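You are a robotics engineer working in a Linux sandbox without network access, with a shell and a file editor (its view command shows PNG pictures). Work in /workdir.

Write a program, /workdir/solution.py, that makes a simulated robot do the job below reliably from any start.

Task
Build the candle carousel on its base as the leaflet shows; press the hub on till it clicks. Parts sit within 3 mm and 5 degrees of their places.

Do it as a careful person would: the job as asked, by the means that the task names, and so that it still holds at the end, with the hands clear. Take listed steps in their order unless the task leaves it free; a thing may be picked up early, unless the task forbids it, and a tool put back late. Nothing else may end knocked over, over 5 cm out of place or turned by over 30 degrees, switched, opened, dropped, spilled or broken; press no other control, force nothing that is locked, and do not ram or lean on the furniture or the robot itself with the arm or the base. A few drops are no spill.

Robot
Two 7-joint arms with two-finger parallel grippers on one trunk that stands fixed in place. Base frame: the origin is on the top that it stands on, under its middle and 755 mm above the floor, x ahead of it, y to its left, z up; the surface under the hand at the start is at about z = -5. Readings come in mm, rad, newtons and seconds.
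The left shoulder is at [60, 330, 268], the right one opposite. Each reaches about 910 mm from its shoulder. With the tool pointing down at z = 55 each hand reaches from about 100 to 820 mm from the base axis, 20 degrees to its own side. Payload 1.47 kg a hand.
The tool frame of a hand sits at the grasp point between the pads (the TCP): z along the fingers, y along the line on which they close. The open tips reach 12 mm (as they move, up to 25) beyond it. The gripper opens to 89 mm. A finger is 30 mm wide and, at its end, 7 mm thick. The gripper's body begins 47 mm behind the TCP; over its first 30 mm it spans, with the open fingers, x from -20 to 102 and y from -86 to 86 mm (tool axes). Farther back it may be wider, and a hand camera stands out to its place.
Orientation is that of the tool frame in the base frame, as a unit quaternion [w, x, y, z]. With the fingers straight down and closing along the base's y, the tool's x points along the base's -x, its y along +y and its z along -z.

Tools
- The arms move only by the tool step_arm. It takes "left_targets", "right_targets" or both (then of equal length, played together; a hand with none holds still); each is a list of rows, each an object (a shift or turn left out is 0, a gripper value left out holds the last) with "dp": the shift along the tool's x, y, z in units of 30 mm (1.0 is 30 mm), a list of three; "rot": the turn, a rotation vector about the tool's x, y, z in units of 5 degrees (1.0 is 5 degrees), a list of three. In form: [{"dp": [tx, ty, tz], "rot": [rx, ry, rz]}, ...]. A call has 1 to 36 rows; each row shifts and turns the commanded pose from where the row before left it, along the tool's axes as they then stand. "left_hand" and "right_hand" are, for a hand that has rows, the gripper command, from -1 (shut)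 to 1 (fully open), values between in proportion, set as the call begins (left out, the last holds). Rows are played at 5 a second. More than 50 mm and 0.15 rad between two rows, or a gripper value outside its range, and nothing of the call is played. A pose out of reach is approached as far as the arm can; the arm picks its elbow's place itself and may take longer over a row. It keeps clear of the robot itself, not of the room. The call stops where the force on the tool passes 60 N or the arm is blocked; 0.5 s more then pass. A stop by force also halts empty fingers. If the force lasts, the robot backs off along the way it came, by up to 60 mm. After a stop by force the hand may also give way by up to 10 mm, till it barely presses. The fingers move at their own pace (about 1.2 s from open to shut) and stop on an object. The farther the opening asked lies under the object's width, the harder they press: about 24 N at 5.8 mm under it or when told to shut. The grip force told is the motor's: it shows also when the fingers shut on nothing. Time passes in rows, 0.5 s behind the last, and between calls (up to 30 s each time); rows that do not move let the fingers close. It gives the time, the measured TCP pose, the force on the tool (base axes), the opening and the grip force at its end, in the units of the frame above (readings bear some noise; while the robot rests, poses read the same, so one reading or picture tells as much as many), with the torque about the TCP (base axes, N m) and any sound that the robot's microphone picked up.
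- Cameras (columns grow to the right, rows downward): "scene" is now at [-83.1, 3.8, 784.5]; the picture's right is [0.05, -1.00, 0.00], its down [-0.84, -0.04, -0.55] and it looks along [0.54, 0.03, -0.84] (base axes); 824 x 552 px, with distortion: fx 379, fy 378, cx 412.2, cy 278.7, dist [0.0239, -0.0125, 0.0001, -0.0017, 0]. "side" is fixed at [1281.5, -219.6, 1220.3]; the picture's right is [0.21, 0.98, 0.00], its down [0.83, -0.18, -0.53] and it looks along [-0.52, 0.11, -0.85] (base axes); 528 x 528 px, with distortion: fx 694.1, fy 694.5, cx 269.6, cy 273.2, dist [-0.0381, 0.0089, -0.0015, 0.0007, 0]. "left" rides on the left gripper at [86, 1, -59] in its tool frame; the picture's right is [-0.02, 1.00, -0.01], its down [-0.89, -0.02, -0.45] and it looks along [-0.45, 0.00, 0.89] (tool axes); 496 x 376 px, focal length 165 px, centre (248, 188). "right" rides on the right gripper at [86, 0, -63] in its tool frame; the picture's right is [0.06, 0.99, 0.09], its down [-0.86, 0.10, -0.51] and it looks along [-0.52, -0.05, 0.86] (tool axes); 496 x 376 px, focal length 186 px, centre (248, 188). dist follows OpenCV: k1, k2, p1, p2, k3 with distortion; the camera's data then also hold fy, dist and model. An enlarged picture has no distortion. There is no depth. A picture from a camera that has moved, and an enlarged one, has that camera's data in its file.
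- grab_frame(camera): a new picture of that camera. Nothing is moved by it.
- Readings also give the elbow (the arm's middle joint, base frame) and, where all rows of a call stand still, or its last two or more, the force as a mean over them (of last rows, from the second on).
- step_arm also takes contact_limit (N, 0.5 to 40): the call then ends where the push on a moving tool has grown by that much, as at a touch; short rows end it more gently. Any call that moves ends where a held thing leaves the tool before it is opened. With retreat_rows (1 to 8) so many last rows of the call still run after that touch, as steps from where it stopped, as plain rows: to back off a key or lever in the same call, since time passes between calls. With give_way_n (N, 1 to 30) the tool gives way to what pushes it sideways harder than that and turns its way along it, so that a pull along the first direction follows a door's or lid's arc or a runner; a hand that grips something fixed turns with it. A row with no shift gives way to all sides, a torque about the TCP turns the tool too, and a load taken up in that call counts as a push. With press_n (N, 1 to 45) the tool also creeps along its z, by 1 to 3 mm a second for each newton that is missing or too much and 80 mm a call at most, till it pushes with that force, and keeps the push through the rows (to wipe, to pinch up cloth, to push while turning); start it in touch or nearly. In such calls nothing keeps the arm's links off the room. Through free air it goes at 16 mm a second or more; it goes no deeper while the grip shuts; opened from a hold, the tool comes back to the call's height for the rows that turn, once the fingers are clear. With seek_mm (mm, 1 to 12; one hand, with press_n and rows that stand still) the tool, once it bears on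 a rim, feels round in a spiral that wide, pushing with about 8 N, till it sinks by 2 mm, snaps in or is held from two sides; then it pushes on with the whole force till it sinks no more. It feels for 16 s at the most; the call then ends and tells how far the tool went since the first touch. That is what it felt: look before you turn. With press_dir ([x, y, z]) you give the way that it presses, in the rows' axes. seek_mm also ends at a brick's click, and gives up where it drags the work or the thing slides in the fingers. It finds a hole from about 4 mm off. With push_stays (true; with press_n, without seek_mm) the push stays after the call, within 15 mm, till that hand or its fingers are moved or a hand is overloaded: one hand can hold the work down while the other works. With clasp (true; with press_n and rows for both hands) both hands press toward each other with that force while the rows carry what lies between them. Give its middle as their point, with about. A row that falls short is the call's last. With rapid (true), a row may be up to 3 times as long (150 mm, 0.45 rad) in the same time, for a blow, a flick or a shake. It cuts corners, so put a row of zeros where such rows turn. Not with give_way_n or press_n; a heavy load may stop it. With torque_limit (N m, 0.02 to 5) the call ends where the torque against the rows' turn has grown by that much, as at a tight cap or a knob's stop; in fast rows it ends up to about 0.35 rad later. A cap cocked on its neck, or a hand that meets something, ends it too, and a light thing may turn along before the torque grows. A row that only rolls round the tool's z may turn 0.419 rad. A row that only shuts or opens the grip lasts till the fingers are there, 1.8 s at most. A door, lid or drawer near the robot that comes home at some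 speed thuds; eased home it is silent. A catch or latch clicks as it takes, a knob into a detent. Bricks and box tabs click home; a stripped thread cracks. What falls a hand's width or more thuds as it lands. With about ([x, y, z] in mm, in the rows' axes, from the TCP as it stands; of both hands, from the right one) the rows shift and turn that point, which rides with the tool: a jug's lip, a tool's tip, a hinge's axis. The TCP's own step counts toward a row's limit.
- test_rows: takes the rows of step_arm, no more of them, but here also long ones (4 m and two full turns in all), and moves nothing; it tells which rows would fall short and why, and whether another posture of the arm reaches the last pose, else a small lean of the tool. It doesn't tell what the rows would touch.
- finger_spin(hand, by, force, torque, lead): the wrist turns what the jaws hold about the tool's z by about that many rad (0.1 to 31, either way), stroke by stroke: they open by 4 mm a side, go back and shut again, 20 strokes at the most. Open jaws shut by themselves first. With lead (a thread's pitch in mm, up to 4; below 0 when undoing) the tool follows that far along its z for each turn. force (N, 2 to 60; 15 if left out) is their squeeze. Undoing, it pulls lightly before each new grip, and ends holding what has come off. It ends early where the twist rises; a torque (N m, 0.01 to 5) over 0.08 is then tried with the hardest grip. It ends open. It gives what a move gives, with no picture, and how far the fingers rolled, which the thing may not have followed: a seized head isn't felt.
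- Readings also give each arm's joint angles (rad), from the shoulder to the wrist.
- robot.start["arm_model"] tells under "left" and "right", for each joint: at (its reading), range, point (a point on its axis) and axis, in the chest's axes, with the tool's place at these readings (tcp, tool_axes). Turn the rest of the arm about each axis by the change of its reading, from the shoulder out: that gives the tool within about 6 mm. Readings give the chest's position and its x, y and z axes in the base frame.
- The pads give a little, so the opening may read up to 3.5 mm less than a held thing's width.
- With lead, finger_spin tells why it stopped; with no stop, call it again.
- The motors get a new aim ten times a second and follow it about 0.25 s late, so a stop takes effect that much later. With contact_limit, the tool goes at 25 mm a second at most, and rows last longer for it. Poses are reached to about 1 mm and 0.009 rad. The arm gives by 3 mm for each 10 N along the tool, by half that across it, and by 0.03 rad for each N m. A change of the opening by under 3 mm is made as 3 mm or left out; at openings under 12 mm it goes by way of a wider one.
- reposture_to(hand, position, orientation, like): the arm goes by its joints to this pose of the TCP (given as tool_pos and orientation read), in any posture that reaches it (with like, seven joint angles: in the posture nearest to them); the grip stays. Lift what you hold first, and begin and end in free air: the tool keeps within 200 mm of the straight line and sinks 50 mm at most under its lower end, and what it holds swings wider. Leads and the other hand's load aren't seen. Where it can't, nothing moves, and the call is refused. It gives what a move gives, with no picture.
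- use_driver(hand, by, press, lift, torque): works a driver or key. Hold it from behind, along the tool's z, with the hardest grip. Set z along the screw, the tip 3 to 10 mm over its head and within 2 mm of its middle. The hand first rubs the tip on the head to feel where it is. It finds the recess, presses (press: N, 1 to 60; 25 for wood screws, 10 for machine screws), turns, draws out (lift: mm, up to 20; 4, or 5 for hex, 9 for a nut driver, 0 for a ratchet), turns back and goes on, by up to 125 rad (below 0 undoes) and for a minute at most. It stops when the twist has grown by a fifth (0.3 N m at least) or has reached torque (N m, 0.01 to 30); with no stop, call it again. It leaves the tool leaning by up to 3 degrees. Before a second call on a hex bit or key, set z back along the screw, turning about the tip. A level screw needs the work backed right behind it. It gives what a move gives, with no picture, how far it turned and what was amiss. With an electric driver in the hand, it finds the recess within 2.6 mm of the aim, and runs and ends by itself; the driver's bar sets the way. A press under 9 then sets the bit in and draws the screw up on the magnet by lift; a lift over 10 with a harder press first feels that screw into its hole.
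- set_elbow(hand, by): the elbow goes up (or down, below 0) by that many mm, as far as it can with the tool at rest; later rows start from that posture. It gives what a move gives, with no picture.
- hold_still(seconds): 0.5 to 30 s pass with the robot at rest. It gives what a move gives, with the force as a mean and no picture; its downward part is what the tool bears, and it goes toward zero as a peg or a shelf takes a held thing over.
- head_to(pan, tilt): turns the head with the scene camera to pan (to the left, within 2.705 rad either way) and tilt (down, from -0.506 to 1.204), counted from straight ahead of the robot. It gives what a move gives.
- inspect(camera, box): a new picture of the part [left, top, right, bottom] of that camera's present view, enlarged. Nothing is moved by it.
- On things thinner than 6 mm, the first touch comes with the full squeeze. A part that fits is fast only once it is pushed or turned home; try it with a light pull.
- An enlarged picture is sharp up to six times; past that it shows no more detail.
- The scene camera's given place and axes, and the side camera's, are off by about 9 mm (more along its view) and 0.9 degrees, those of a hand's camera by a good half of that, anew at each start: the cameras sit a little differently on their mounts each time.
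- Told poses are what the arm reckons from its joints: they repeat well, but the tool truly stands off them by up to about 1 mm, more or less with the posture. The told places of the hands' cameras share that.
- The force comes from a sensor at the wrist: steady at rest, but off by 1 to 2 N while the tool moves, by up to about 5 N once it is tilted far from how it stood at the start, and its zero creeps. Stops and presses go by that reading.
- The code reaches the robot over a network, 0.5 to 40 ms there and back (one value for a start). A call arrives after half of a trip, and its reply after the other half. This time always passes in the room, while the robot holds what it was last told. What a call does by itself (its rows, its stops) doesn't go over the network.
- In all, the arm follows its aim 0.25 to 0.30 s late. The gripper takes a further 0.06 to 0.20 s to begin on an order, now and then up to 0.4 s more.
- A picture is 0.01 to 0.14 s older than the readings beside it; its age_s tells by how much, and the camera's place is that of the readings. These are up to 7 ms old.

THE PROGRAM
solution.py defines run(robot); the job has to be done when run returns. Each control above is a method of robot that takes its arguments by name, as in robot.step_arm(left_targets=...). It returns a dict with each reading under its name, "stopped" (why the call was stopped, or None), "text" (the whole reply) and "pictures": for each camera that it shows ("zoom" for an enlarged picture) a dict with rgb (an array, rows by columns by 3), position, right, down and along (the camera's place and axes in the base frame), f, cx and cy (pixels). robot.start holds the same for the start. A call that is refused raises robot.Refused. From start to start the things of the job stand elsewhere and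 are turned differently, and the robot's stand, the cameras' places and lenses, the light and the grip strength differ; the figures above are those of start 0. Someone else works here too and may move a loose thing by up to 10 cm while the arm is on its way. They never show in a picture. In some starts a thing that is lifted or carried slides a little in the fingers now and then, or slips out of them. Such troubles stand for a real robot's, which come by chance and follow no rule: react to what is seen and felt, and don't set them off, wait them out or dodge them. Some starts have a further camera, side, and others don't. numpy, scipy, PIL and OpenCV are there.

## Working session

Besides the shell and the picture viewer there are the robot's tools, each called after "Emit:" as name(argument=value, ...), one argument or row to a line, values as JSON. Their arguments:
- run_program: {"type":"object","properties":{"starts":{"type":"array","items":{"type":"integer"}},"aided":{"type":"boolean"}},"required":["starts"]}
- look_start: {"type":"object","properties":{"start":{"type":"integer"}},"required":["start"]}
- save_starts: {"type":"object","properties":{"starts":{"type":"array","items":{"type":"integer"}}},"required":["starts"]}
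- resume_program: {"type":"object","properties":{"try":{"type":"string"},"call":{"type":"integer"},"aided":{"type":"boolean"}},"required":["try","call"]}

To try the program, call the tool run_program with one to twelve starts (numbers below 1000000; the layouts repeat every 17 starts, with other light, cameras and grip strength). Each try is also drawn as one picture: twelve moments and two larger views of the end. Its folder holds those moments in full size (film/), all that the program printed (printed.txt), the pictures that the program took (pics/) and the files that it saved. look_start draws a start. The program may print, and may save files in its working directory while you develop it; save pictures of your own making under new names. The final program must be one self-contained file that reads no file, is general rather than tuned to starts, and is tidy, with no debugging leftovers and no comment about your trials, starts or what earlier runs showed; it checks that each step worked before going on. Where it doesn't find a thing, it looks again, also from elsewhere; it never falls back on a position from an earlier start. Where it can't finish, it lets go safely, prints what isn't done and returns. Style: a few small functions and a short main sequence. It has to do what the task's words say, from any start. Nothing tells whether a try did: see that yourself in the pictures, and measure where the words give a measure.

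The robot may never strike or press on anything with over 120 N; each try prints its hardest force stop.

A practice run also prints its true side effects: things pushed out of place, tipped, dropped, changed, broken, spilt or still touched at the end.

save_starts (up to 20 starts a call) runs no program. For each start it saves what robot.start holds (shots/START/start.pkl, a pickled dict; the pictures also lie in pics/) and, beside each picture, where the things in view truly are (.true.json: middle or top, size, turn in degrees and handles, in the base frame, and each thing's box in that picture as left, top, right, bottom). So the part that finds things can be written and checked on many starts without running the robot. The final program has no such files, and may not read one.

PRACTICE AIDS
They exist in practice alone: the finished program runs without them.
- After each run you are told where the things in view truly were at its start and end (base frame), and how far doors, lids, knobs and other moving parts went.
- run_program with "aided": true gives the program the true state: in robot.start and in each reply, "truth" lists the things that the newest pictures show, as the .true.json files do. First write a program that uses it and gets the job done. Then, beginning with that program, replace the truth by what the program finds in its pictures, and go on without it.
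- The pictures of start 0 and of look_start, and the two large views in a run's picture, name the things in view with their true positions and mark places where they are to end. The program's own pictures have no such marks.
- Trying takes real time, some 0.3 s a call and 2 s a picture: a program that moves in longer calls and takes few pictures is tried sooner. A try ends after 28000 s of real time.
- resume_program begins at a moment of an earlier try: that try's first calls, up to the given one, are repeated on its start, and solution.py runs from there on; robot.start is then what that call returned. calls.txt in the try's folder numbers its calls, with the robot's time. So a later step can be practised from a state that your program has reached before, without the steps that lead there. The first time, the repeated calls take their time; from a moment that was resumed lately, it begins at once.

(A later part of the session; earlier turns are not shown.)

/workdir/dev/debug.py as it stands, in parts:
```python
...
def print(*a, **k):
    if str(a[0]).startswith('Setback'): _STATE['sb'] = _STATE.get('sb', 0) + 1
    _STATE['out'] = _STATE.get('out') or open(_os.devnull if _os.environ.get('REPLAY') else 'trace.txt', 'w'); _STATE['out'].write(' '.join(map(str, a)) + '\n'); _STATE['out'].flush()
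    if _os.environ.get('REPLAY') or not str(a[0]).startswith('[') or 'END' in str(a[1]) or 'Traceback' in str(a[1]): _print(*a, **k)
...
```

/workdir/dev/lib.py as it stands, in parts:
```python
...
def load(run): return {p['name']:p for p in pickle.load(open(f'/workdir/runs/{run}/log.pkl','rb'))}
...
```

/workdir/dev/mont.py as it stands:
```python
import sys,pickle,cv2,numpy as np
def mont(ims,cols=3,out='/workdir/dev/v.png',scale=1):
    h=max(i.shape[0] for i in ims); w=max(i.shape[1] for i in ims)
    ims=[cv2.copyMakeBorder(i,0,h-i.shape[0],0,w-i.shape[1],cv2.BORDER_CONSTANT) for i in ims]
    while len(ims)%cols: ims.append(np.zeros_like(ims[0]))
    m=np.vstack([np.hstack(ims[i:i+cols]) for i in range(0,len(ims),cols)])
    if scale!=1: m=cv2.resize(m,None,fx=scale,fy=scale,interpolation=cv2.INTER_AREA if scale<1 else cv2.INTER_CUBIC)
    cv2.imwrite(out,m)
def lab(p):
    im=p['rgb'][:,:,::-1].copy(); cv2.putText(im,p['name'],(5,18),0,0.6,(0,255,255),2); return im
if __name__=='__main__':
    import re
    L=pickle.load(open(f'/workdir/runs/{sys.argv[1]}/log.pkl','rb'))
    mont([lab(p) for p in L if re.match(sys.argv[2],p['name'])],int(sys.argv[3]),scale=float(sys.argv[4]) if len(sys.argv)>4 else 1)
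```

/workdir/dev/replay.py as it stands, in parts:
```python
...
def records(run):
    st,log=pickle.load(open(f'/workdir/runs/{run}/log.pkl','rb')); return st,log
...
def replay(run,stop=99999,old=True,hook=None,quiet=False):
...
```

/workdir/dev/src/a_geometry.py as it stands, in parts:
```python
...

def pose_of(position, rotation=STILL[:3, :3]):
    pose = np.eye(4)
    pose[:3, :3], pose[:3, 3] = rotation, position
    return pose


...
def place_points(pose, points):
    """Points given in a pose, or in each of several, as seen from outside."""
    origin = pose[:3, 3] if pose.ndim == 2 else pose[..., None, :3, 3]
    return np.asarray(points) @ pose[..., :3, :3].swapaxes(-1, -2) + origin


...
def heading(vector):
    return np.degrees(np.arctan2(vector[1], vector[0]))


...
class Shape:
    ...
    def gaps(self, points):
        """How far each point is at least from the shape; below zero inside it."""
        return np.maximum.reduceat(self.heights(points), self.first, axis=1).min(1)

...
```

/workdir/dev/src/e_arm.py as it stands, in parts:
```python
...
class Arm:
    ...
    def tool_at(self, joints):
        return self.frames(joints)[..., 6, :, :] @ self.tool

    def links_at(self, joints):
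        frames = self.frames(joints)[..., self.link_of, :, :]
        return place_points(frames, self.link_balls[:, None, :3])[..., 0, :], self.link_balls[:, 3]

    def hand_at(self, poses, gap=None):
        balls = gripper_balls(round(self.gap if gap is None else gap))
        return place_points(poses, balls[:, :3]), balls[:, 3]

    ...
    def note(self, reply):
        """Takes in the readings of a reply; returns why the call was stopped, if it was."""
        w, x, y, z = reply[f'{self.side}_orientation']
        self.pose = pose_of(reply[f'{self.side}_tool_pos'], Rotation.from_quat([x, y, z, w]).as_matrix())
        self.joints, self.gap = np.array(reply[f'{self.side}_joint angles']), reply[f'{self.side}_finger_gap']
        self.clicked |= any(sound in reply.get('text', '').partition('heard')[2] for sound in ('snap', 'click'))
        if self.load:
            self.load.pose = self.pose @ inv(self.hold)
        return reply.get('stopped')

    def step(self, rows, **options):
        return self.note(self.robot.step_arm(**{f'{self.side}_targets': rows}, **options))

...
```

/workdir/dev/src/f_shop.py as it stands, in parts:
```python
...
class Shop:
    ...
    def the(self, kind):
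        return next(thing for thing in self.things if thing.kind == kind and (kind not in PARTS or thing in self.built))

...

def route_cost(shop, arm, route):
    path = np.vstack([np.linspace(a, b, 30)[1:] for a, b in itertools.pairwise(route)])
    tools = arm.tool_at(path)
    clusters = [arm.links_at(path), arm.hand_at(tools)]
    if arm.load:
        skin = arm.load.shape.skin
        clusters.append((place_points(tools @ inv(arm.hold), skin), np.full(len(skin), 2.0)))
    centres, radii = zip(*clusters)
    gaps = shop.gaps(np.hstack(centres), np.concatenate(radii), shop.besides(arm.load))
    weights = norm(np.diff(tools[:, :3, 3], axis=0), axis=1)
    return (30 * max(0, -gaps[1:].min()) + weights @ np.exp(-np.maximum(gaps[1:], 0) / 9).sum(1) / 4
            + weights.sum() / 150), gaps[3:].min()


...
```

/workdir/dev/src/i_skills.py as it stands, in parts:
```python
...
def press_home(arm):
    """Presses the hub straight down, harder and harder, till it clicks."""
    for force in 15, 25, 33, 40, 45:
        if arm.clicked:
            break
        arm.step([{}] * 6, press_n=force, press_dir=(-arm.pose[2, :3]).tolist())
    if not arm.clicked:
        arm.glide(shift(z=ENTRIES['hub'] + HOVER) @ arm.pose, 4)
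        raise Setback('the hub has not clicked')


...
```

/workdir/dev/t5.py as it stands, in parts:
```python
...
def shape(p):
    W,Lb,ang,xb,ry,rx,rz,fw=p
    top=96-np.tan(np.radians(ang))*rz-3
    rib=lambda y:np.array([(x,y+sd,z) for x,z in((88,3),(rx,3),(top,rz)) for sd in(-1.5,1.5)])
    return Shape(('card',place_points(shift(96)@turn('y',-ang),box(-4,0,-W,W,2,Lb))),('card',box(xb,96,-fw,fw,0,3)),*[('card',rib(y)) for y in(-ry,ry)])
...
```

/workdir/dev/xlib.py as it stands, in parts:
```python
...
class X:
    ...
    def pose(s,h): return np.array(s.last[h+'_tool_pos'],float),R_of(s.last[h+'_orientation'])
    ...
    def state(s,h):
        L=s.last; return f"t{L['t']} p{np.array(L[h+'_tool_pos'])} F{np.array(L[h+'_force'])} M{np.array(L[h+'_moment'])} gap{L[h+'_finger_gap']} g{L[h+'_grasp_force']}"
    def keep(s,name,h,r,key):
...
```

```bash
cd /workdir; tail -3 /tmp/mon2.txt; sed -n 20,24p /tmp/mon2.txt; cut -c1-210 runs/018_start9/trace.txt | sed -n '1,200p' | grep -v "carousel s\|misfit" | tail -42
```

```text
06:06:10

15.8/421 13.3/317 10.5/285 
05:53:10
15.5/421 12.8/318 10.1/285 
05:54:10
14.3/421 12.0/318 10.3/286 
[83]     down {'contact_limit': 4} stop [ 0.16 -0.72 -0.23] F [-0.3 -0.2  0.2]
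[89] confirm turntable True [0.81, 0.63]
[95] study snowman [440.4 152.8  37.7] ypr[177.2   0.9   0. ] s0.67 -> snowman [440.1 151.8  39.4] ypr[-23.7   0.1  -0. ] s0.76 1.8s
[95] plan 4.4 left at[ 0.  0. 42.] spin/roll/pitch[ -0.   0. -15.] early0.0 lean15 0.5s
[102] held snowman [440.  151.6  39.6] ypr[-23.7   0.2   0. ] s0.76 gap 20.5 off [ 0.3 -0.8  0.4] q [ 0.43  0.29  0.01  2.14 -0.    0.98  0.03]
[109]   in hand s0.39 [0.41, 0.21] contact moved [-0.29  0.26  0.2 ] rot [ 0.4  0.  -0.6] lean 15 q [ 1.    0.25  0.04  2.03 -0.32  0.95 -1.1 ]
[112]     down {'contact_limit': 4} free [ 0.74 -0.16 -0.99] F [-0.1 -0.5  2.5]
[118] confirm snowman True [0.51, 0.34]
[124] study fir [588.2   3.4  47. ] ypr[26.8  0.3  0. ] s0.70 -> fir [587.9   2.2  45.5] ypr[50.9  0.4 -0. ] s0.68 1.7s
[124] plan 5.4 left at[ 0.   0.  23.5] spin/roll/pitch[-0.  0. 15.] early0.0 lean15 0.5s
[132] held fir [588.2   2.3  45.5] ypr[50.9 -0.3 -0.1] s0.68 gap 27.5 off [-0.1  0.2 -0.5] q [ 0.67  0.76 -0.04  1.47 -0.28  0.99  1.95]
[139]   in hand s0.42 [0.22, 0.55] contact moved [-0.42 -0.03  0.72] rot [0.1 0.6 0.1] lean 15 q [ 0.64  0.24  0.05  2.12  0.34  0.83 -1.88]
[142]     down {'contact_limit': 4} stop [-0.15 -0.32 -0.18] F [-0.5 -0.2  0.2]
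[148] confirm fir True [0.62, 0.78]
[154] study tealight [492.9  76.8  18.7] ypr[107.7   1.7   0. ] s0.62 -> tealight [492.9  76.7  18.9] ypr[134.   2.   0.] s0.60 1.4s
[154] plan 5.5 left at[ 0.   0.  17.5] spin/roll/pitch[-0.  0. -0.] early2.0 lean2 0.4s
Setback: the fingers did not get the tealight.
[170] study tealight [246.9 178.8  21.3] ypr[-152.3    1.5    0. ] s0.63 -> tealight [250.3 179.4  18.5] ypr[-55.    1.6  -0. ] s0.61 1.7s
[170] plan 5.5 left at[ 0.   0.  17.5] spin/roll/pitch[-0.  0. -0.] early2.0 lean2 0.5s
Setback: the fingers did not get the tealight.
[186] study tealight [492.9  76.6  18.9] ypr[133.9   1.8  -0.2] s0.60 -> tealight [494.4  76.9  16.9] ypr[ 49.5  13.7 180. ] s0.50 1.6s
[186] plan none 0.0s
[186] detour inf None False 1.9s
Setback: no grip suits the tealight as it lies.
[193] study tealight [250.4 179.4  18.6] ypr[-55.1   1.1  -0.9] s0.61 -> None 1.3s
[199] study tealight [494.4  76.9  16.9] ypr[ 49.5  13.7 180. ] s0.50 -> None 1.1s
[212]    ! reposture_to stopped (right hand): the force on the tool passed its limit at 106 N (the readings are from after the stop); the commanded pose is now the measured one
[214] REFUSED reposture_to it found no way there; nothing moved
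[221] study tealight [  65.2 -221.3   25. ] ypr[-130.7   85.5    0. ] s0.58 -> None 1.2s
[221] REFUSED reposture_to it found no way there; nothing moved
[232] study tealight [ 663.9 -227.9   27.6] ypr[-128.2   43.6    0. ] s0.44 -> None 1.1s
[243] study tealight [523.2  52.1  27.2] ypr[48.3 33.5 -0. ] s0.53 -> None 1.1s
[254] study tealight [355.  198.4  25.9] ypr[48.8 32.5  0. ] s0.57 -> None 1.3s
[267] study tealight [734.8   6.5  27.2] ypr[-131.5   82.8   -0. ] s0.54 -> None 1.1s
[276] study tealight [498.1 316.3  24.9] ypr[70.9 89.8 -0. ] s0.49 -> None 1.0s
[285] study tealight [257.5 175.7  25.1] ypr[158.8  85.7  -0. ] s0.55 -> None 1.1s
[295] study tealight [203.6 483.8  27.5] ypr[-101.7   89.9  180. ] s0.53 -> None 1.1s
[315] study tealight [ 278.3 -112.7   27. ] ypr[-130.5   42.9    0. ] s0.50 -> None 1.1s
[328] study tealight [643.9 128.2  27.5] ypr[-134.3   49.1    0. ] s0.47 -> None 1.1s
[341] study tealight [235.4 623.   26.2] ypr[36.9 89.4  0. ] s0.53 -> None 1.1s
Stopped: no loose tealight is to be seen. Not built in: tealight, tealight, post, post, beam, hub, vane, vane, vane, vane, vane, vane.
[359] END setbacks 3 real 639s cpu 92s sim 525.0
```

View /workdir/runs/018_start1/film.png

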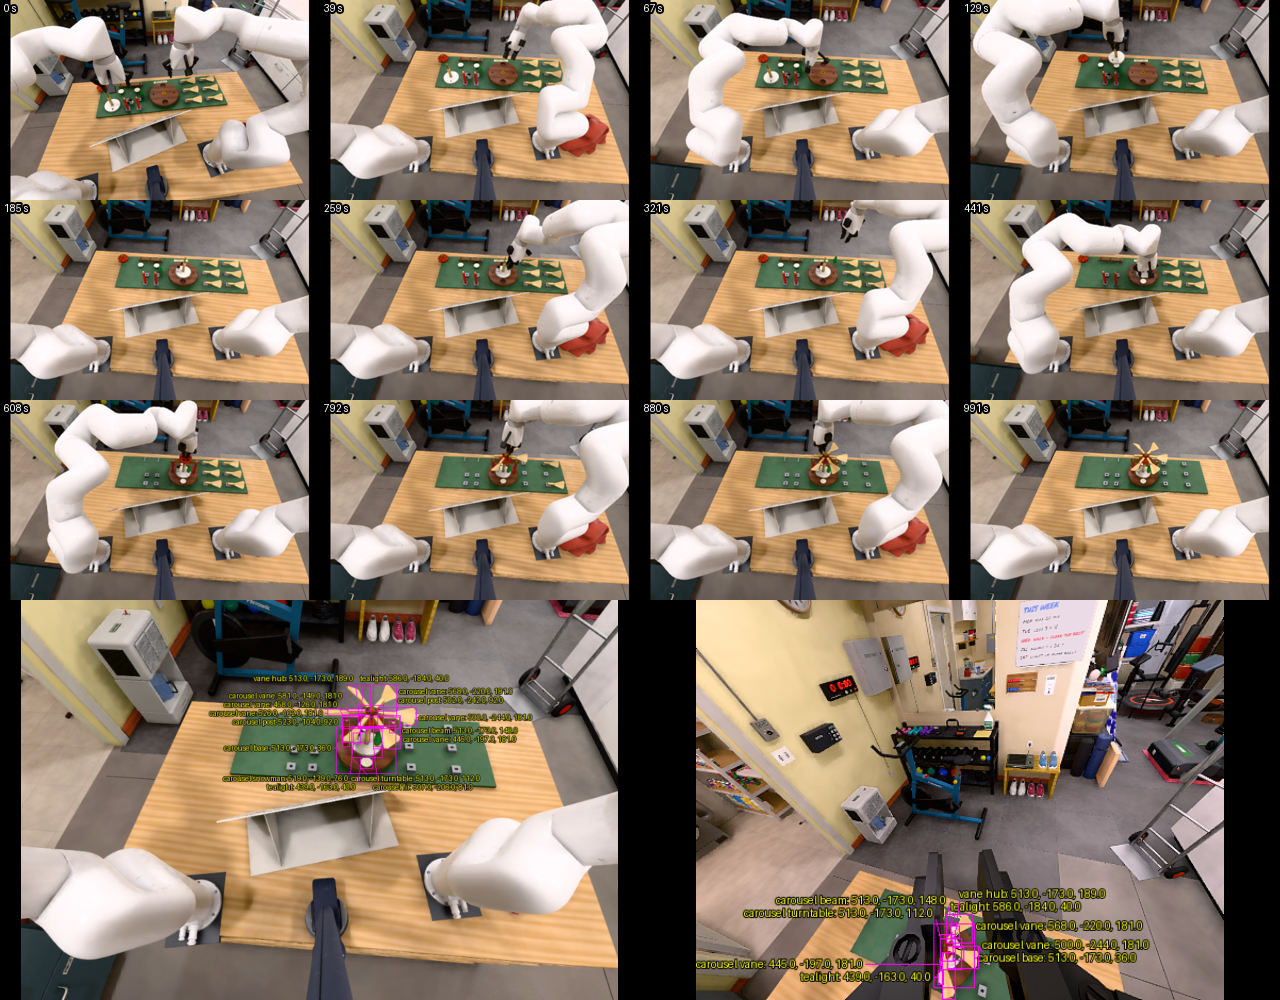

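```bash
cd /workdir/dev; cat > calls.py <<'E'
"""calls.py RUN a b : compact view of calls a..b"""
import sys,pickle,numpy as np
np.set_printoptions(precision=1,suppress=True,linewidth=220)
st,log=pickle.load(open(f'/workdir/runs/{sys.argv[1]}/log.pkl','rb')); a,b=int(sys.argv[2]),int(sys.argv[3]); n=0; side='right'
for name,k,r in log:
    if isinstance(r,tuple):
        if a<=n<=b: print('   refused',name,np.array(k.get('position')),np.array(k.get('like')))
        continue
    n+=1
    side=k.get('hand') or next((s for s in('left','right') if s+'_targets' in k),side)
    if not a<=n<=b: continue
    if name=='inspect': print(n,'inspect',k['camera']); continue
    o={x:(len(v) if x.endswith('targets') else round(v,2) if isinstance(v,float) else v) for x,v in k.items() if x not in('position','orientation','like','hand','press_dir')}
    ex=[l[:90] for l in r['text'].split('\n') if l.startswith(('heard','stopped'))]
    print(n,name[:5],side[0],str(o).replace("'",'').replace('_targets','').replace('contact_limit','cl'),np.array(r[side+'_tool_pos']),'F',np.array(r[side+'_force']),'gap',r[side+'_finger_gap'],r[side+'_grasp_force'],*(['q',np.round(r[side+'_joint angles'],2).tolist()] if len(sys.argv)>4 else []),*ex)
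E
python calls.py 018_start9 158 164; python calls.py 018_start9 176 179; grep -n "held teal" ../runs/018_start[15]/trace.txt | cut -c1-150;  python calls.py 018_start9 204 214 q
```

```text
158 inspect left
159 step_ l {left: 3, cl: 8} [492.3  77.9  56.5] F [-0.4  0.1 -0.2] gap 47.3 0.0
160 step_ l {left: 5, cl: 6} [491.8  77.7  43.4] F [-0.3 -0.1 -0.2] gap 47.3 0.1
161 step_ l {left: 1, left_hand: -1.0} [492.   76.7  44.4] F [-0.5 -0.1  0.2] gap 29.3 21.4
162 step_ l {left: 1, left_hand: 0.06} [491.7  76.9  43.9] F [ 0.1 -0.3 -0.2] gap 47.3 0.0
163 step_ l {left: 3} [491.5  77.   55.3] F [-0.2 -0.3 -0.4] gap 47.3 0.0
164 step_ l {left: 3, cl: 15} [490.   78.4 108.7] F [-0.1  0.1 -0.1] gap 47.3 0.0
176 step_ l {left: 5, cl: 6} [250.9 179.5  43.9] F [-0.5  0.  -0.4] gap 46.9 0.0
177 step_ l {left: 1, left_hand: -1.0} [250.9 179.7  44.5] F [-0.8  0.2  1.9] gap 29.7 26.9
178 step_ l {left: 1, left_hand: 0.06} [250.8 179.6  43.4] F [-0.2  0.1 -0.5] gap 46.4 0.0
179 step_ l {left: 4} [250.7 179.8  55.5] F [-0.3  0.2 -0.5] gap 46.9 0.0
../runs/018_start1/trace.txt:74:[273] held tealight [602.8  -0.8  21.9] ypr[-78.2   0.8   0.2] s0.54 gap 36.1 off [ 0.3  0.1 -0.3] q [0.53 0.76 0.01 1
../runs/018_start1/trace.txt:83:[302] held tealight [617.9 108.7  21.9] ypr[-121.1    0.8   -1.5] s0.65 gap 37.2 off [ 0.6 -0.9  0.3] q [ 0.4   0.67 -
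../runs/018_start5/trace.txt:33:[158] held tealight [578.3 141.2  18.3] ypr[-10.8   1.8  -0.4] s0.62 gap 36.8 off [1.  0.7 0.5] q [0.33 0.54 0.02 1.86
../runs/018_start5/trace.txt:42:[187] held tealight [615.3 264.   18. ] ypr[-108.6    1.2   -0.1] s0.63 gap 36.8 off [-0.4  0.2 -0.3] q [ 0.1   0.54  
204 inspect scene
205 inspect scene
206 inspect scene
207 inspect scene
208 inspect scene
209 inspect scene
210 inspect scene
211 repos r {} [189.2  54.5 514. ] F [-0.3  0.1 -0.1] gap 88.9 0.0 q [1.52, -0.54, -0.22, 1.89, -0.04, 1.27, -0.35]
212 repos r {} [  -2.7 -142.5  232. ] F [-0.3 -0.4  0. ] gap 88.9 0.1 q [2.17, -0.78, -0.04, 2.65, -0.21, 1.54, -0.62] stopped (right hand): the force on the tool passed its limit at 106 N (the readings are fr
213 repos r {} [   9.2 -160.6  363.6] F [-0.4 -0.4  0.1] gap 88.9 0.0 q [2.13, -1.48, -0.03, 2.65, -0.18, 1.53, -0.66]
214 repos r {} [ -32.  -229.2  158.1] F [-0.4 -0.3 -0.2] gap 88.9 0.0 q [2.43, -0.74, 0.02, 2.84, -0.07, 1.5, -1.64]
   refused reposture_to [ 117.5 -349.4  102.5] [ 2.8  0.   0.   3.  -0.   1.5 -2.6]
```

```bash
cd /workdir/dev; cat vs.py | head -20; python - <<'E'
import cv2
from mont import mont
import glob
mont([cv2.imread(glob.glob(f'/workdir/runs/018_start{s}/d*stock.jpg')[0]) for s in (9,3)],1,scale=.7)
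E
python - <<'E'
import pickle,numpy as np
for s in (1,5,3,9):
    st,log=pickle.load(open(f'/workdir/runs/018_start{s}/log.pkl','rb'))
    print(s,[(side[0],r[side+'_finger_gap'],r[side+'_grasp_force']) for n,k,r in log for side in('left','right') if k.get(side+'_hand')==-1][:9])
E
```

```text
import sys,glob,cv2,numpy as np
from mont import mont
run,cols,sc=sys.argv[1],int(sys.argv[2]),float(sys.argv[3])
fs=[f for p in sys.argv[4:] for f in sorted(glob.glob(f'/workdir/runs/{run}/d{p}*.jpg'))]
ims=[]
for f in fs:
    im=cv2.imread(f); cv2.putText(im,f.split('/runs/')[1][:-4],(4,14),0,.45,(0,255,255),1); ims.append(im)
mont(ims,cols,scale=sc)
1 [('l', 17.9, 28.0), ('l', 20.5, 28.2), ('r', 23.2, 28.0), ('r', 27.7, 27.7), ('r', 36.1, 24.0), ('l', 37.2, 26.6), ('l', 16.0, 27.3), ('l', 16.0, 27.6), ('l', 23.9, 28.5)]
5 [('l', 18.0, 24.1), ('r', 20.3, 23.6), ('r', 28.1, 24.1), ('l', 36.8, 24.0), ('l', 36.8, 23.8), ('l', 15.9, 24.1), ('r', 15.9, 23.8), ('l', 24.1, 23.5), ('l', 16.8, 23.9)]
3 [('l', 17.6, 27.9)]
9 [('l', 18.0, 27.6), ('l', 20.5, 28.2), ('l', 27.5, 28.1), ('l', 29.3, 21.4), ('l', 29.7, 26.9)]
```

View /workdir/dev/v.png

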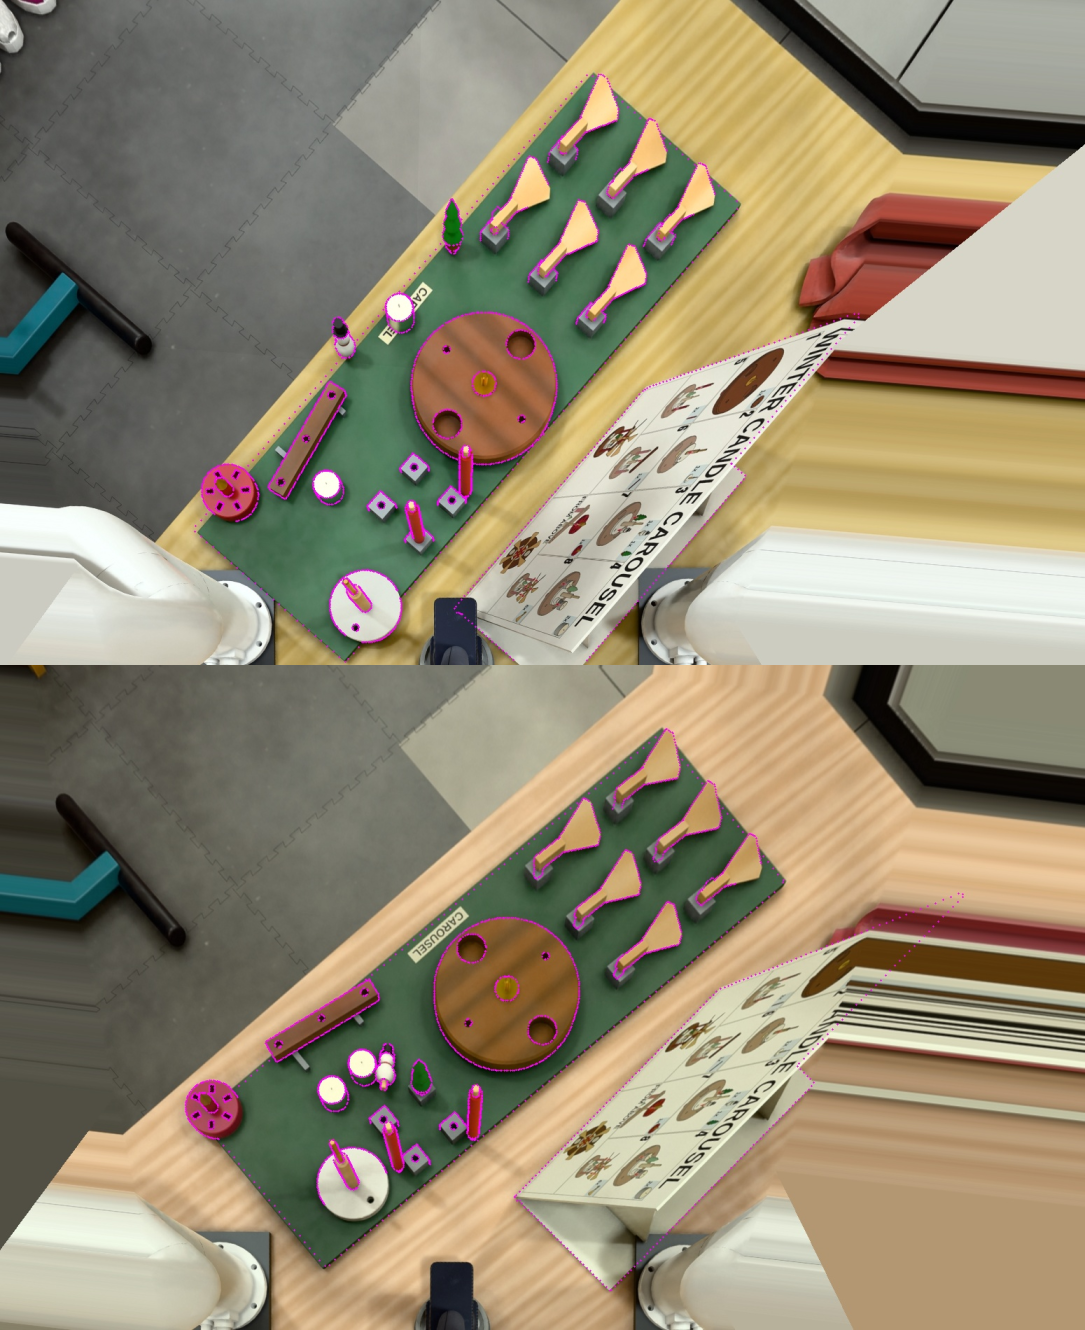

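```bash
cd /workdir/dev; cat > r1.py <<'E'
from replay import *
def hook(G):
    rc=G['route_cost']
    def route_cost(shop,arm,route):
        r=rc(shop,arm,route)
        if G['_N'][0]>=210: print(G['_N'][0],np.round(r,1),len(route),route[-1])
        return r
    G['route_cost']=route_cost
G=replay('018_start9',212,True,hook,True); sh=G['SHOP']; a=sh.arms[0]
for nm,(c,r) in (('hand',a.hand_at(a.pose[None])),('links',a.links_at(a.joints[None]))): print(nm,sh.gaps(c,r,[sh.the('easel')]))
print(a.pose)
E
python r1.py 2>&1 | grep -v "^\[[0-9]*\] " | tail -28; python calls.py 018_start3 62 84 | cut -c1-150; cut -c1-200 ../runs/018_start3/trace.txt | head -24 | tail -21
```

```text
210 [97.6 26.4] 2 [ 2.45 -0.78  0.    2.87 -0.13  1.35 -0.66]
212 [410.3  -2.8] 2 [ 2.81  0.01  0.    3.04 -0.    1.46 -2.56]
212 [346.5  -3.8] 3 [ 2.81  0.01  0.    3.04 -0.    1.46 -2.56]
212 [283.   -5.4] 3 [ 2.81  0.01  0.    3.04 -0.    1.46 -2.56]
212 [306.5  -1. ] 3 [ 2.81  0.01  0.    3.04 -0.    1.46 -2.56]
212 [235.   -6.2] 3 [ 2.81  0.01  0.    3.04 -0.    1.46 -2.56]
212 [218.7  -5.7] 4 [ 2.81  0.01  0.    3.04 -0.    1.46 -2.56]
212 [262.1  -7.2] 4 [ 2.81  0.01  0.    3.04 -0.    1.46 -2.56]
212 [247.4  -6.7] 4 [ 2.81  0.01  0.    3.04 -0.    1.46 -2.56]
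212 [212.6  -5.3] 3 [ 2.81  0.01  0.    3.04 -0.    1.46 -2.56]
212 [202.3  -5. ] 4 [ 2.81  0.01  0.    3.04 -0.    1.46 -2.56]
212 [137.8  -2.9] 4 [ 2.81  0.01  0.    3.04 -0.    1.46 -2.56]
212 [150.9  -3.4] 4 [ 2.81  0.01  0.    3.04 -0.    1.46 -2.56]
212 [51.9 13.2] 3 [ 2.81  0.01  0.    3.04 -0.    1.46 -2.56]
212 [51.6 13.2] 4 [ 2.81  0.01  0.    3.04 -0.    1.46 -2.56]
212 [51.4 13.2] 4 [ 2.81  0.01  0.    3.04 -0.    1.46 -2.56]
212 [51.7 13.2] 4 [ 2.81  0.01  0.    3.04 -0.    1.46 -2.56]
STOP end
hand [[220.55   1.62]]
links [[224.69  37.38]]
[[  -0.9     0.34    0.29   -2.7 ]
 [   0.31    0.94   -0.12 -142.5 ]
 [  -0.31   -0.02   -0.95  232.  ]
 [   0.      0.      0.      1.  ]]
62 inspect left
63 repos l {} [234.2 119.9 223.3] F [-0.2 -0.8 -0.5] gap 88.8 0.1
64 hold_ l {seconds: 0.5} [234.3 119.9 223.4] F [-0.1 -1.  -0.3] gap 88.8 0.0
65 inspect left
66 step_ l {left: 1, left_hand: -0.39} [234.3 119.9 223.3] F [-0.2 -1.  -0.3] gap 26.9 0.1
67 repos l {} [204.7 142.3 167.7] F [ 0.  -0.7 -0.1] gap 26.9 0.0
68 hold_ l {seconds: 0.5} [204.8 142.2 167.8] F [-0.1 -0.9 -0.1] gap 26.9 0.0
69 inspect left
70 step_ l {left: 3, cl: 8} [205.2 143.5 113.4] F [ 0.2 -0.7 -0.2] gap 26.9 0.1
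71 step_ l {left: 5, cl: 6} [205.9 142.  102.1] F [-0.1 -0.6  0.1] gap 26.9 0.1
72 step_ l {left: 1, left_hand: -1.0} [205.8 142.1 102. ] F [-0.2 -0.2  0.4] gap 17.6 27.9
73 step_ l {left: 5, cl: 15} [206.  141.7 120.2] F [-0.2 -0.8 -1.2] gap 17.6 28.0
74 step_ l {left: 3} [205.6 142.4 161.6] F [-0.5 -1.  -0.8] gap 17.6 27.7
75 repos l {} [321.4  32.6 354.8] F [ 0.3 -0.3 -0.8] gap 17.6 27.8
76 repos l {} [416.8 -24.  555.1] F [-0.1  0.1 -0.8] gap 17.6 27.8
77 repos l {} [464.  -70.3 163.3] F [ 0.3 -0.2 -1.3] gap 17.6 27.5
78 hold_ l {seconds: 0.5} [463.9 -70.4 163.8] F [-0.4 -0.7 -1. ] gap 17.6 28.1
79 inspect left
80 inspect scene
81 step_ l {left: 3, cl: 8} [464.9 -71.8 153. ] F [-0.3 -0.9 -0.7] gap 17.6 28.1
82 step_ l {left: 1} [463.8 -71.8 154. ] F [-0.1 -0.7 -0.7] gap 17.6 28.3
83 step_ l {left: 18, cl: 4} [463.7 -71.8 134.4] F [-0.4 -0.5  0.2] gap 17.6 28.6 stopped in row 18 (left hand): the force on the tool changed by as m
84 step_ l {left: 1, left_hand: -0.39} [463.7 -71.8 134.3] F [-0.2 -0.6 -0.1] gap 26.9 0.0
[65] study turntable [204.9 145.1  67.6] ypr[33.4 -0.9 -0.5] s0.76 -> turntable [205.7 143.   71.9] ypr[54.9 -0.5 -0.1] s0.73 2.2s
[65] plan 3.8 left at[ 0.  0. 81.] spin/roll/pitch[-60.   0.  -0.] early0.0 lean1 0.1s
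[72] held turntable [205.5 142.9  71.3] ypr[54.9 -0.3  0. ] s0.73 gap 17.6 off [ 0.3 -0.7 -0.5] q [ 0.9  -0.66  0.02  3.    0.01  0.8  -0.23]
[80]   carousel s0.83 moved [ 0.61 -0.78 -0.13] -0.09 
[80]   in hand s0.63 [0.61, 0.61] contact moved [ 0.44 -0.1   0.42] rot [-0.1  0.2 -0. ] lean 0 q [ 0.75  0.38  0.03  1.73 -0.01  1.03  0.97]
[83]     down {'contact_limit': 4} stop [-0.65 -0.19 -0.36] F [-0.4 -0.5  0.2]
[89]   carousel s0.84 moved [-0.06  0.19  0.06] 0.02 rotor 0.0->-12.5
[89]   misfit turntable 0.31 [-0.6 -0.1 -0.5] tilt 0.3
[89] confirm turntable True [0.82, 0.56]
[97] study snowman [369.8  96.4  13.6] ypr[173.8  86.8 180. ] s0.67 -> snowman [367.6  96.2  16.4] ypr[174.5  84.  180. ] s0.50 2.1s
[97] plan none 0.0s
[97] plan none 0.0s
[97] plan none 0.0s
[97] plan none 0.0s
[97] plan none 0.0s
[97] plan none 0.0s
[97] plan none 0.0s
[97] plan none 0.0s
[97] plan none 0.0s
[97] detour inf None False 2.8s
Setback: no grip suits the snowman as it lies.
```

```bash
cd /workdir/dev; cat > r1.py <<'E'
from replay import *
G=replay('018_start9',211,True,None,True); sh=G['SHOP']; a=sh.arms[0]; e=sh.the('easel'); globals().update({k:v for k,v in G.items() if k[0]!='_' and k!='print'})
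print(e.pose[:3,3],heading(e.pose[:,0])); print(place_points(e.pose,e.shape.corners[:8]))
P=np.linspace(a.joints,[2.45,-0.78,0,2.87,-0.13,1.35,-0.66],21); T=a.tool_at(P)
print(np.c_[T[:,:3,3],sh.gaps(*a.hand_at(T),[e])[:,1],sh.gaps(*a.links_at(P),[e])[:,1]][8:])
st,log=records('018_start9'); print(log[211][1]); print(log[211][2]['text'][:1500])
E
python r1.py 2>&1 | grep -v "^\[[0-9]*\] \|Setback" | tail -48
```

```text
STOP end
[ 178.83 -208.87   -4.59] 49.0675183450814
[[ 399.72 -279.27   -4.86]
 [ 302.42 -391.46  252.35]
 [  77.88   -0.17   -4.86]
 [ -19.41 -112.36  252.35]
 [ 401.99 -276.65   -2.86]
 [ 304.69 -388.84  254.35]
 [  80.15    2.45   -2.86]
 [ -17.14 -109.74  254.35]]
[[   9.7     5.51  356.6    40.     40.  ]
 [  -6.8    -8.75  337.74   40.     39.78]
 [ -21.43  -24.26  319.16   40.     39.19]
 [ -34.07  -40.83  300.88   40.     38.66]
 [ -44.64  -58.23  282.92   40.     38.18]
 [ -53.05  -76.25  265.32   40.     37.76]
 [ -59.27  -94.66  248.09   39.95   37.4 ]
 [ -63.28 -113.22  231.27   34.16   37.1 ]
 [ -65.07 -131.71  214.88   26.69   36.86]
 [ -64.69 -149.91  198.95   24.12   36.68]
 [ -62.17 -167.58  183.5    29.6    36.55]
 [ -57.59 -184.53  168.56   36.17   36.49]
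 [ -51.03 -200.53  154.14   40.     36.49]]
{'hand': 'right', 'position': [188.0399841716906, 54.859555850497486, 513.8460853928569], 'orientation': [-0.14989946362224463, 0.6528468678037576, 0.7139095973637177, 0.2040936177261818], 'like': [1.577986535891565, -0.5411665722875896, -0.2505, 1.8861774501507282, -0.06515117573102454, 1.2729677489256286, -0.32815532714833656]}
t: 326.5
left_tool_pos: [443.2, 335.0, 888.6]
left_orientation: [0.123, 0.791, -0.044, 0.597]
left_force: [0.1, 0.6, 0.2]
left_moment: [-0.04, 0.04, -0.05]
left_finger_gap: 46.4
left_grasp_force: 0.1
left_joint angles: [0.714, -0.309, -0.499, 0.911, -0.016, 1.192, 0.007]
left_elbow: [42.0, 378.0, 560.9]
right_tool_pos: [189.2, 54.5, 514.0]
right_orientation: [-0.15, 0.653, 0.713, 0.205]
right_force: [-0.3, 0.1, -0.1]
right_moment: [-0.01, -0.03, -0.04]
right_finger_gap: 88.9
right_grasp_force: 0.0
right_joint angles: [1.518, -0.536, -0.216, 1.888, -0.035, 1.269, -0.353]
right_elbow: [66.1, -435.9, 546.2]
chest position: [-0.1, -0.1, 268.1]
chest axes: [[1.0, 0.0, 0.0], [0.0, 1.0, 0.0], [0.0, 0.0, 1.0]]
head pan, tilt: [-0.099, 1.051]
```

```bash
cd /workdir; cut -c1-175 runs/018_start1/trace.txt | sed -n '12,72p' | sed 's/{.contact_limit.: \(.\)}/\1/' | awk '/down/{n++; if(n>4 && n%6) next} {print}'
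```

```text
[89] confirm turntable True [0.78, 0.52]
[95] study snowman [501.2  50.3  42.7] ypr[36.1  0.5 -0. ] s0.66 -> snowman [501.4  50.6  43.1] ypr[-34.    0.3   0. ] s0.67 2.3s
[95] plan 4.5 left at[ 0.  0. 42.] spin/roll/pitch[ -0.   0. -15.] early0.0 lean15 0.4s
[102] held snowman [501.4  50.6  43. ] ypr[-34.    0.4  -0. ] s0.67 gap 20.5 off [ 0.1 -0.  -0.5] q [ 0.55  0.58 -0.    1.67  0.05  1.16  0.18]
[108]   carousel s0.84 moved [ 0.15  0.52 -0.53] 0.27 rotor -0.0->0.2
[108]   in hand s0.42 [0.42, 0.49] contact moved [-0.16  0.27  0.19] rot [-0.3  0.6  0.4] lean 15 q [ 0.74  0.62 -0.01  1.51  0.3   0.89  1.96]
[111]     down 4 free [-0.26 -0.46 -0.1 ] F [-0.9  1.1  2.9]
[117]   carousel s0.87 moved [-0.11 -0.29  0.41] -0.02 rotor 0.2->0.2
[117]   misfit snowman 0.12 [-0.  -0.1 -0.3] tilt 0.3
[117] confirm snowman True [0.49, 0.34]
[125] study fir [542.1 -24.   48.9] ypr[-121.5    0.7    0. ] s0.57 -> fir [542.3 -24.   48.6] ypr[82.4  0.4  0. ] s0.68 2.0s
[125] plan 5.5 right at[ 0.   0.  39.5] spin/roll/pitch[ -0.   0. -15.] early0.0 lean15 0.4s
[132] held fir [542.3 -23.7  48.5] ypr[82.3  0.6 -0.2] s0.68 gap 23.2 off [-0.1 -0.3  0.2] q [0.47 0.6  0.02 1.66 0.26 1.   0.99]
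[139]   carousel s0.87 moved [0.27 0.31 0.1 ] 0.09 rotor 0.2->6.5
[139]   in hand s0.50 [0.5, 0.52] contact moved [-0.04 -0.11  0.17] rot [ 0.2 -0.4 -0.4] lean 15 q [0.17 0.07 0.01 2.3  0.37 0.72 1.63]
[142]     down 4 stop [ 0.61 -0.42 10.15] F [0.1 0.3 1. ]
[143]     down 8 stop [ 0.71 -0.62 10.05] F [-0.1  0.1  1.1]
[148]   carousel s0.84 moved [0.11 0.08 0.01] 0.01 rotor 6.5->20.1
[148]   in hand s0.58 [0.53, 0.67] contact moved [ 0.03 -0.3   0.12] rot [-0.   0.1  0.2] lean 14 q [0.16 0.1  0.01 2.25 0.35 0.77 1.54]
[151]     down 4 stop [ 0.69 -0.45 10.19] F [0.4 0.1 0.7]
[156]     down 4 stop [ 0.79 -0.55 10.29] F [0.6 0.5 0.7]
[171]     down 4 stop [-0.31 -0.75 10.09] F [0.2 0.2 0.8]
[187]   carousel s0.86 moved [-0.07 -0.12 -0.19] 0.12 rotor 20.1->26.2
[187]   in hand s0.59 [0.54, 0.69] contact moved [ 0.26  0.05 -0.01] rot [-0.3  0.   0.5] lean 14 q [0.14 0.16 0.02 2.16 0.33 0.86 1.32]
[190]     down 4 stop [ 0.51 -0.57 10.33] F [0.5 0.3 1.1]
[205]     down 4 stop [-0.49  1.23 10.33] F [0.7 0.5 1. ]
[220]     down 4 stop [ 1.81 -1.27 10.23] F [0.7 0.4 0.9]
Setback: the fir does not go in.
[226]   in hand s0.52 [0.54] contact moved [ 0.69  0.02 -1.4 ] rot [ 0.4 -0.2 -0.2] lean 15 q [ 0.01  0.49 -0.01  1.65  0.26  1.13  0.93]
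[237] study fir [ 618.2 -275.7   49.5] ypr[60.   0.   0.1] s0.68 -> fir [ 617.3 -275.    48.4] ypr[170.6   0.7   0. ] s0.65 1.6s
[237] plan 5.4 right at[ 0.   0.  23.5] spin/roll/pitch[-0.  0. 15.] early0.0 lean15 0.4s
[244] held fir [ 617.5 -275.3   49. ] ypr[170.6   0.2  -0.7] s0.65 gap 27.7 off [ 0.6 -0.6  1.1] q [-0.03  0.58  0.05  1.75  0.29  0.92 -2.12]
[250]   carousel s0.84 moved [-0.48 -0.34  0.29] -0.20 rotor 26.2->-0.1
[250]   in hand s0.51 [0.32, 0.59] contact moved [-0.02 -0.29 -1.23] rot [-0.1 -0.3  0.2] lean 15 q [ 0.16  0.23 -0.    2.12  0.34  0.87 -1.95]
[259]   carousel s0.73 moved [ 0.2  -0.33 -0.46] 0.44 rotor -0.1->-0.2
[259]   misfit fir 0.21 [ 0.1 -0.3  0.4] tilt 0.4
[259] confirm fir True [0.44, 0.53]
[266] study tealight [595.1  -0.   29. ] ypr[ 0.4 89.7 -0. ] s0.70 -> tealight [602.8  -0.9  21.9] ypr[-78.5   0.9   0. ] s0.54 1.6s
```

```bash
cd /workdir/dev; ls ../runs/018_start1/d0[12]* | sed 's/.*\///' | tr '\n' ' '; python vs.py 018_start1 2 0.8 '01[1-9]*hover' '02*hover_fir' '01*confirm_snow' '02*confirm_fir'
```

```text
d0108_hover_snowman.jpg d0117_confirm_snowman.jpg d0125_study_fir.jpg d0139_hover_fir.jpg d0148_hover_fir.jpg d0187_hover_fir.jpg d0226_hover_fir.jpg d0237_study_fir.jpg d0250_hover_fir.jpg d0259_confirm_fir.jpg d0266_study_tealight.jpg d0279_hover_tealight.jpg d0288_confirm_tealight.jpg d0295_study_tealight.jpg 
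```

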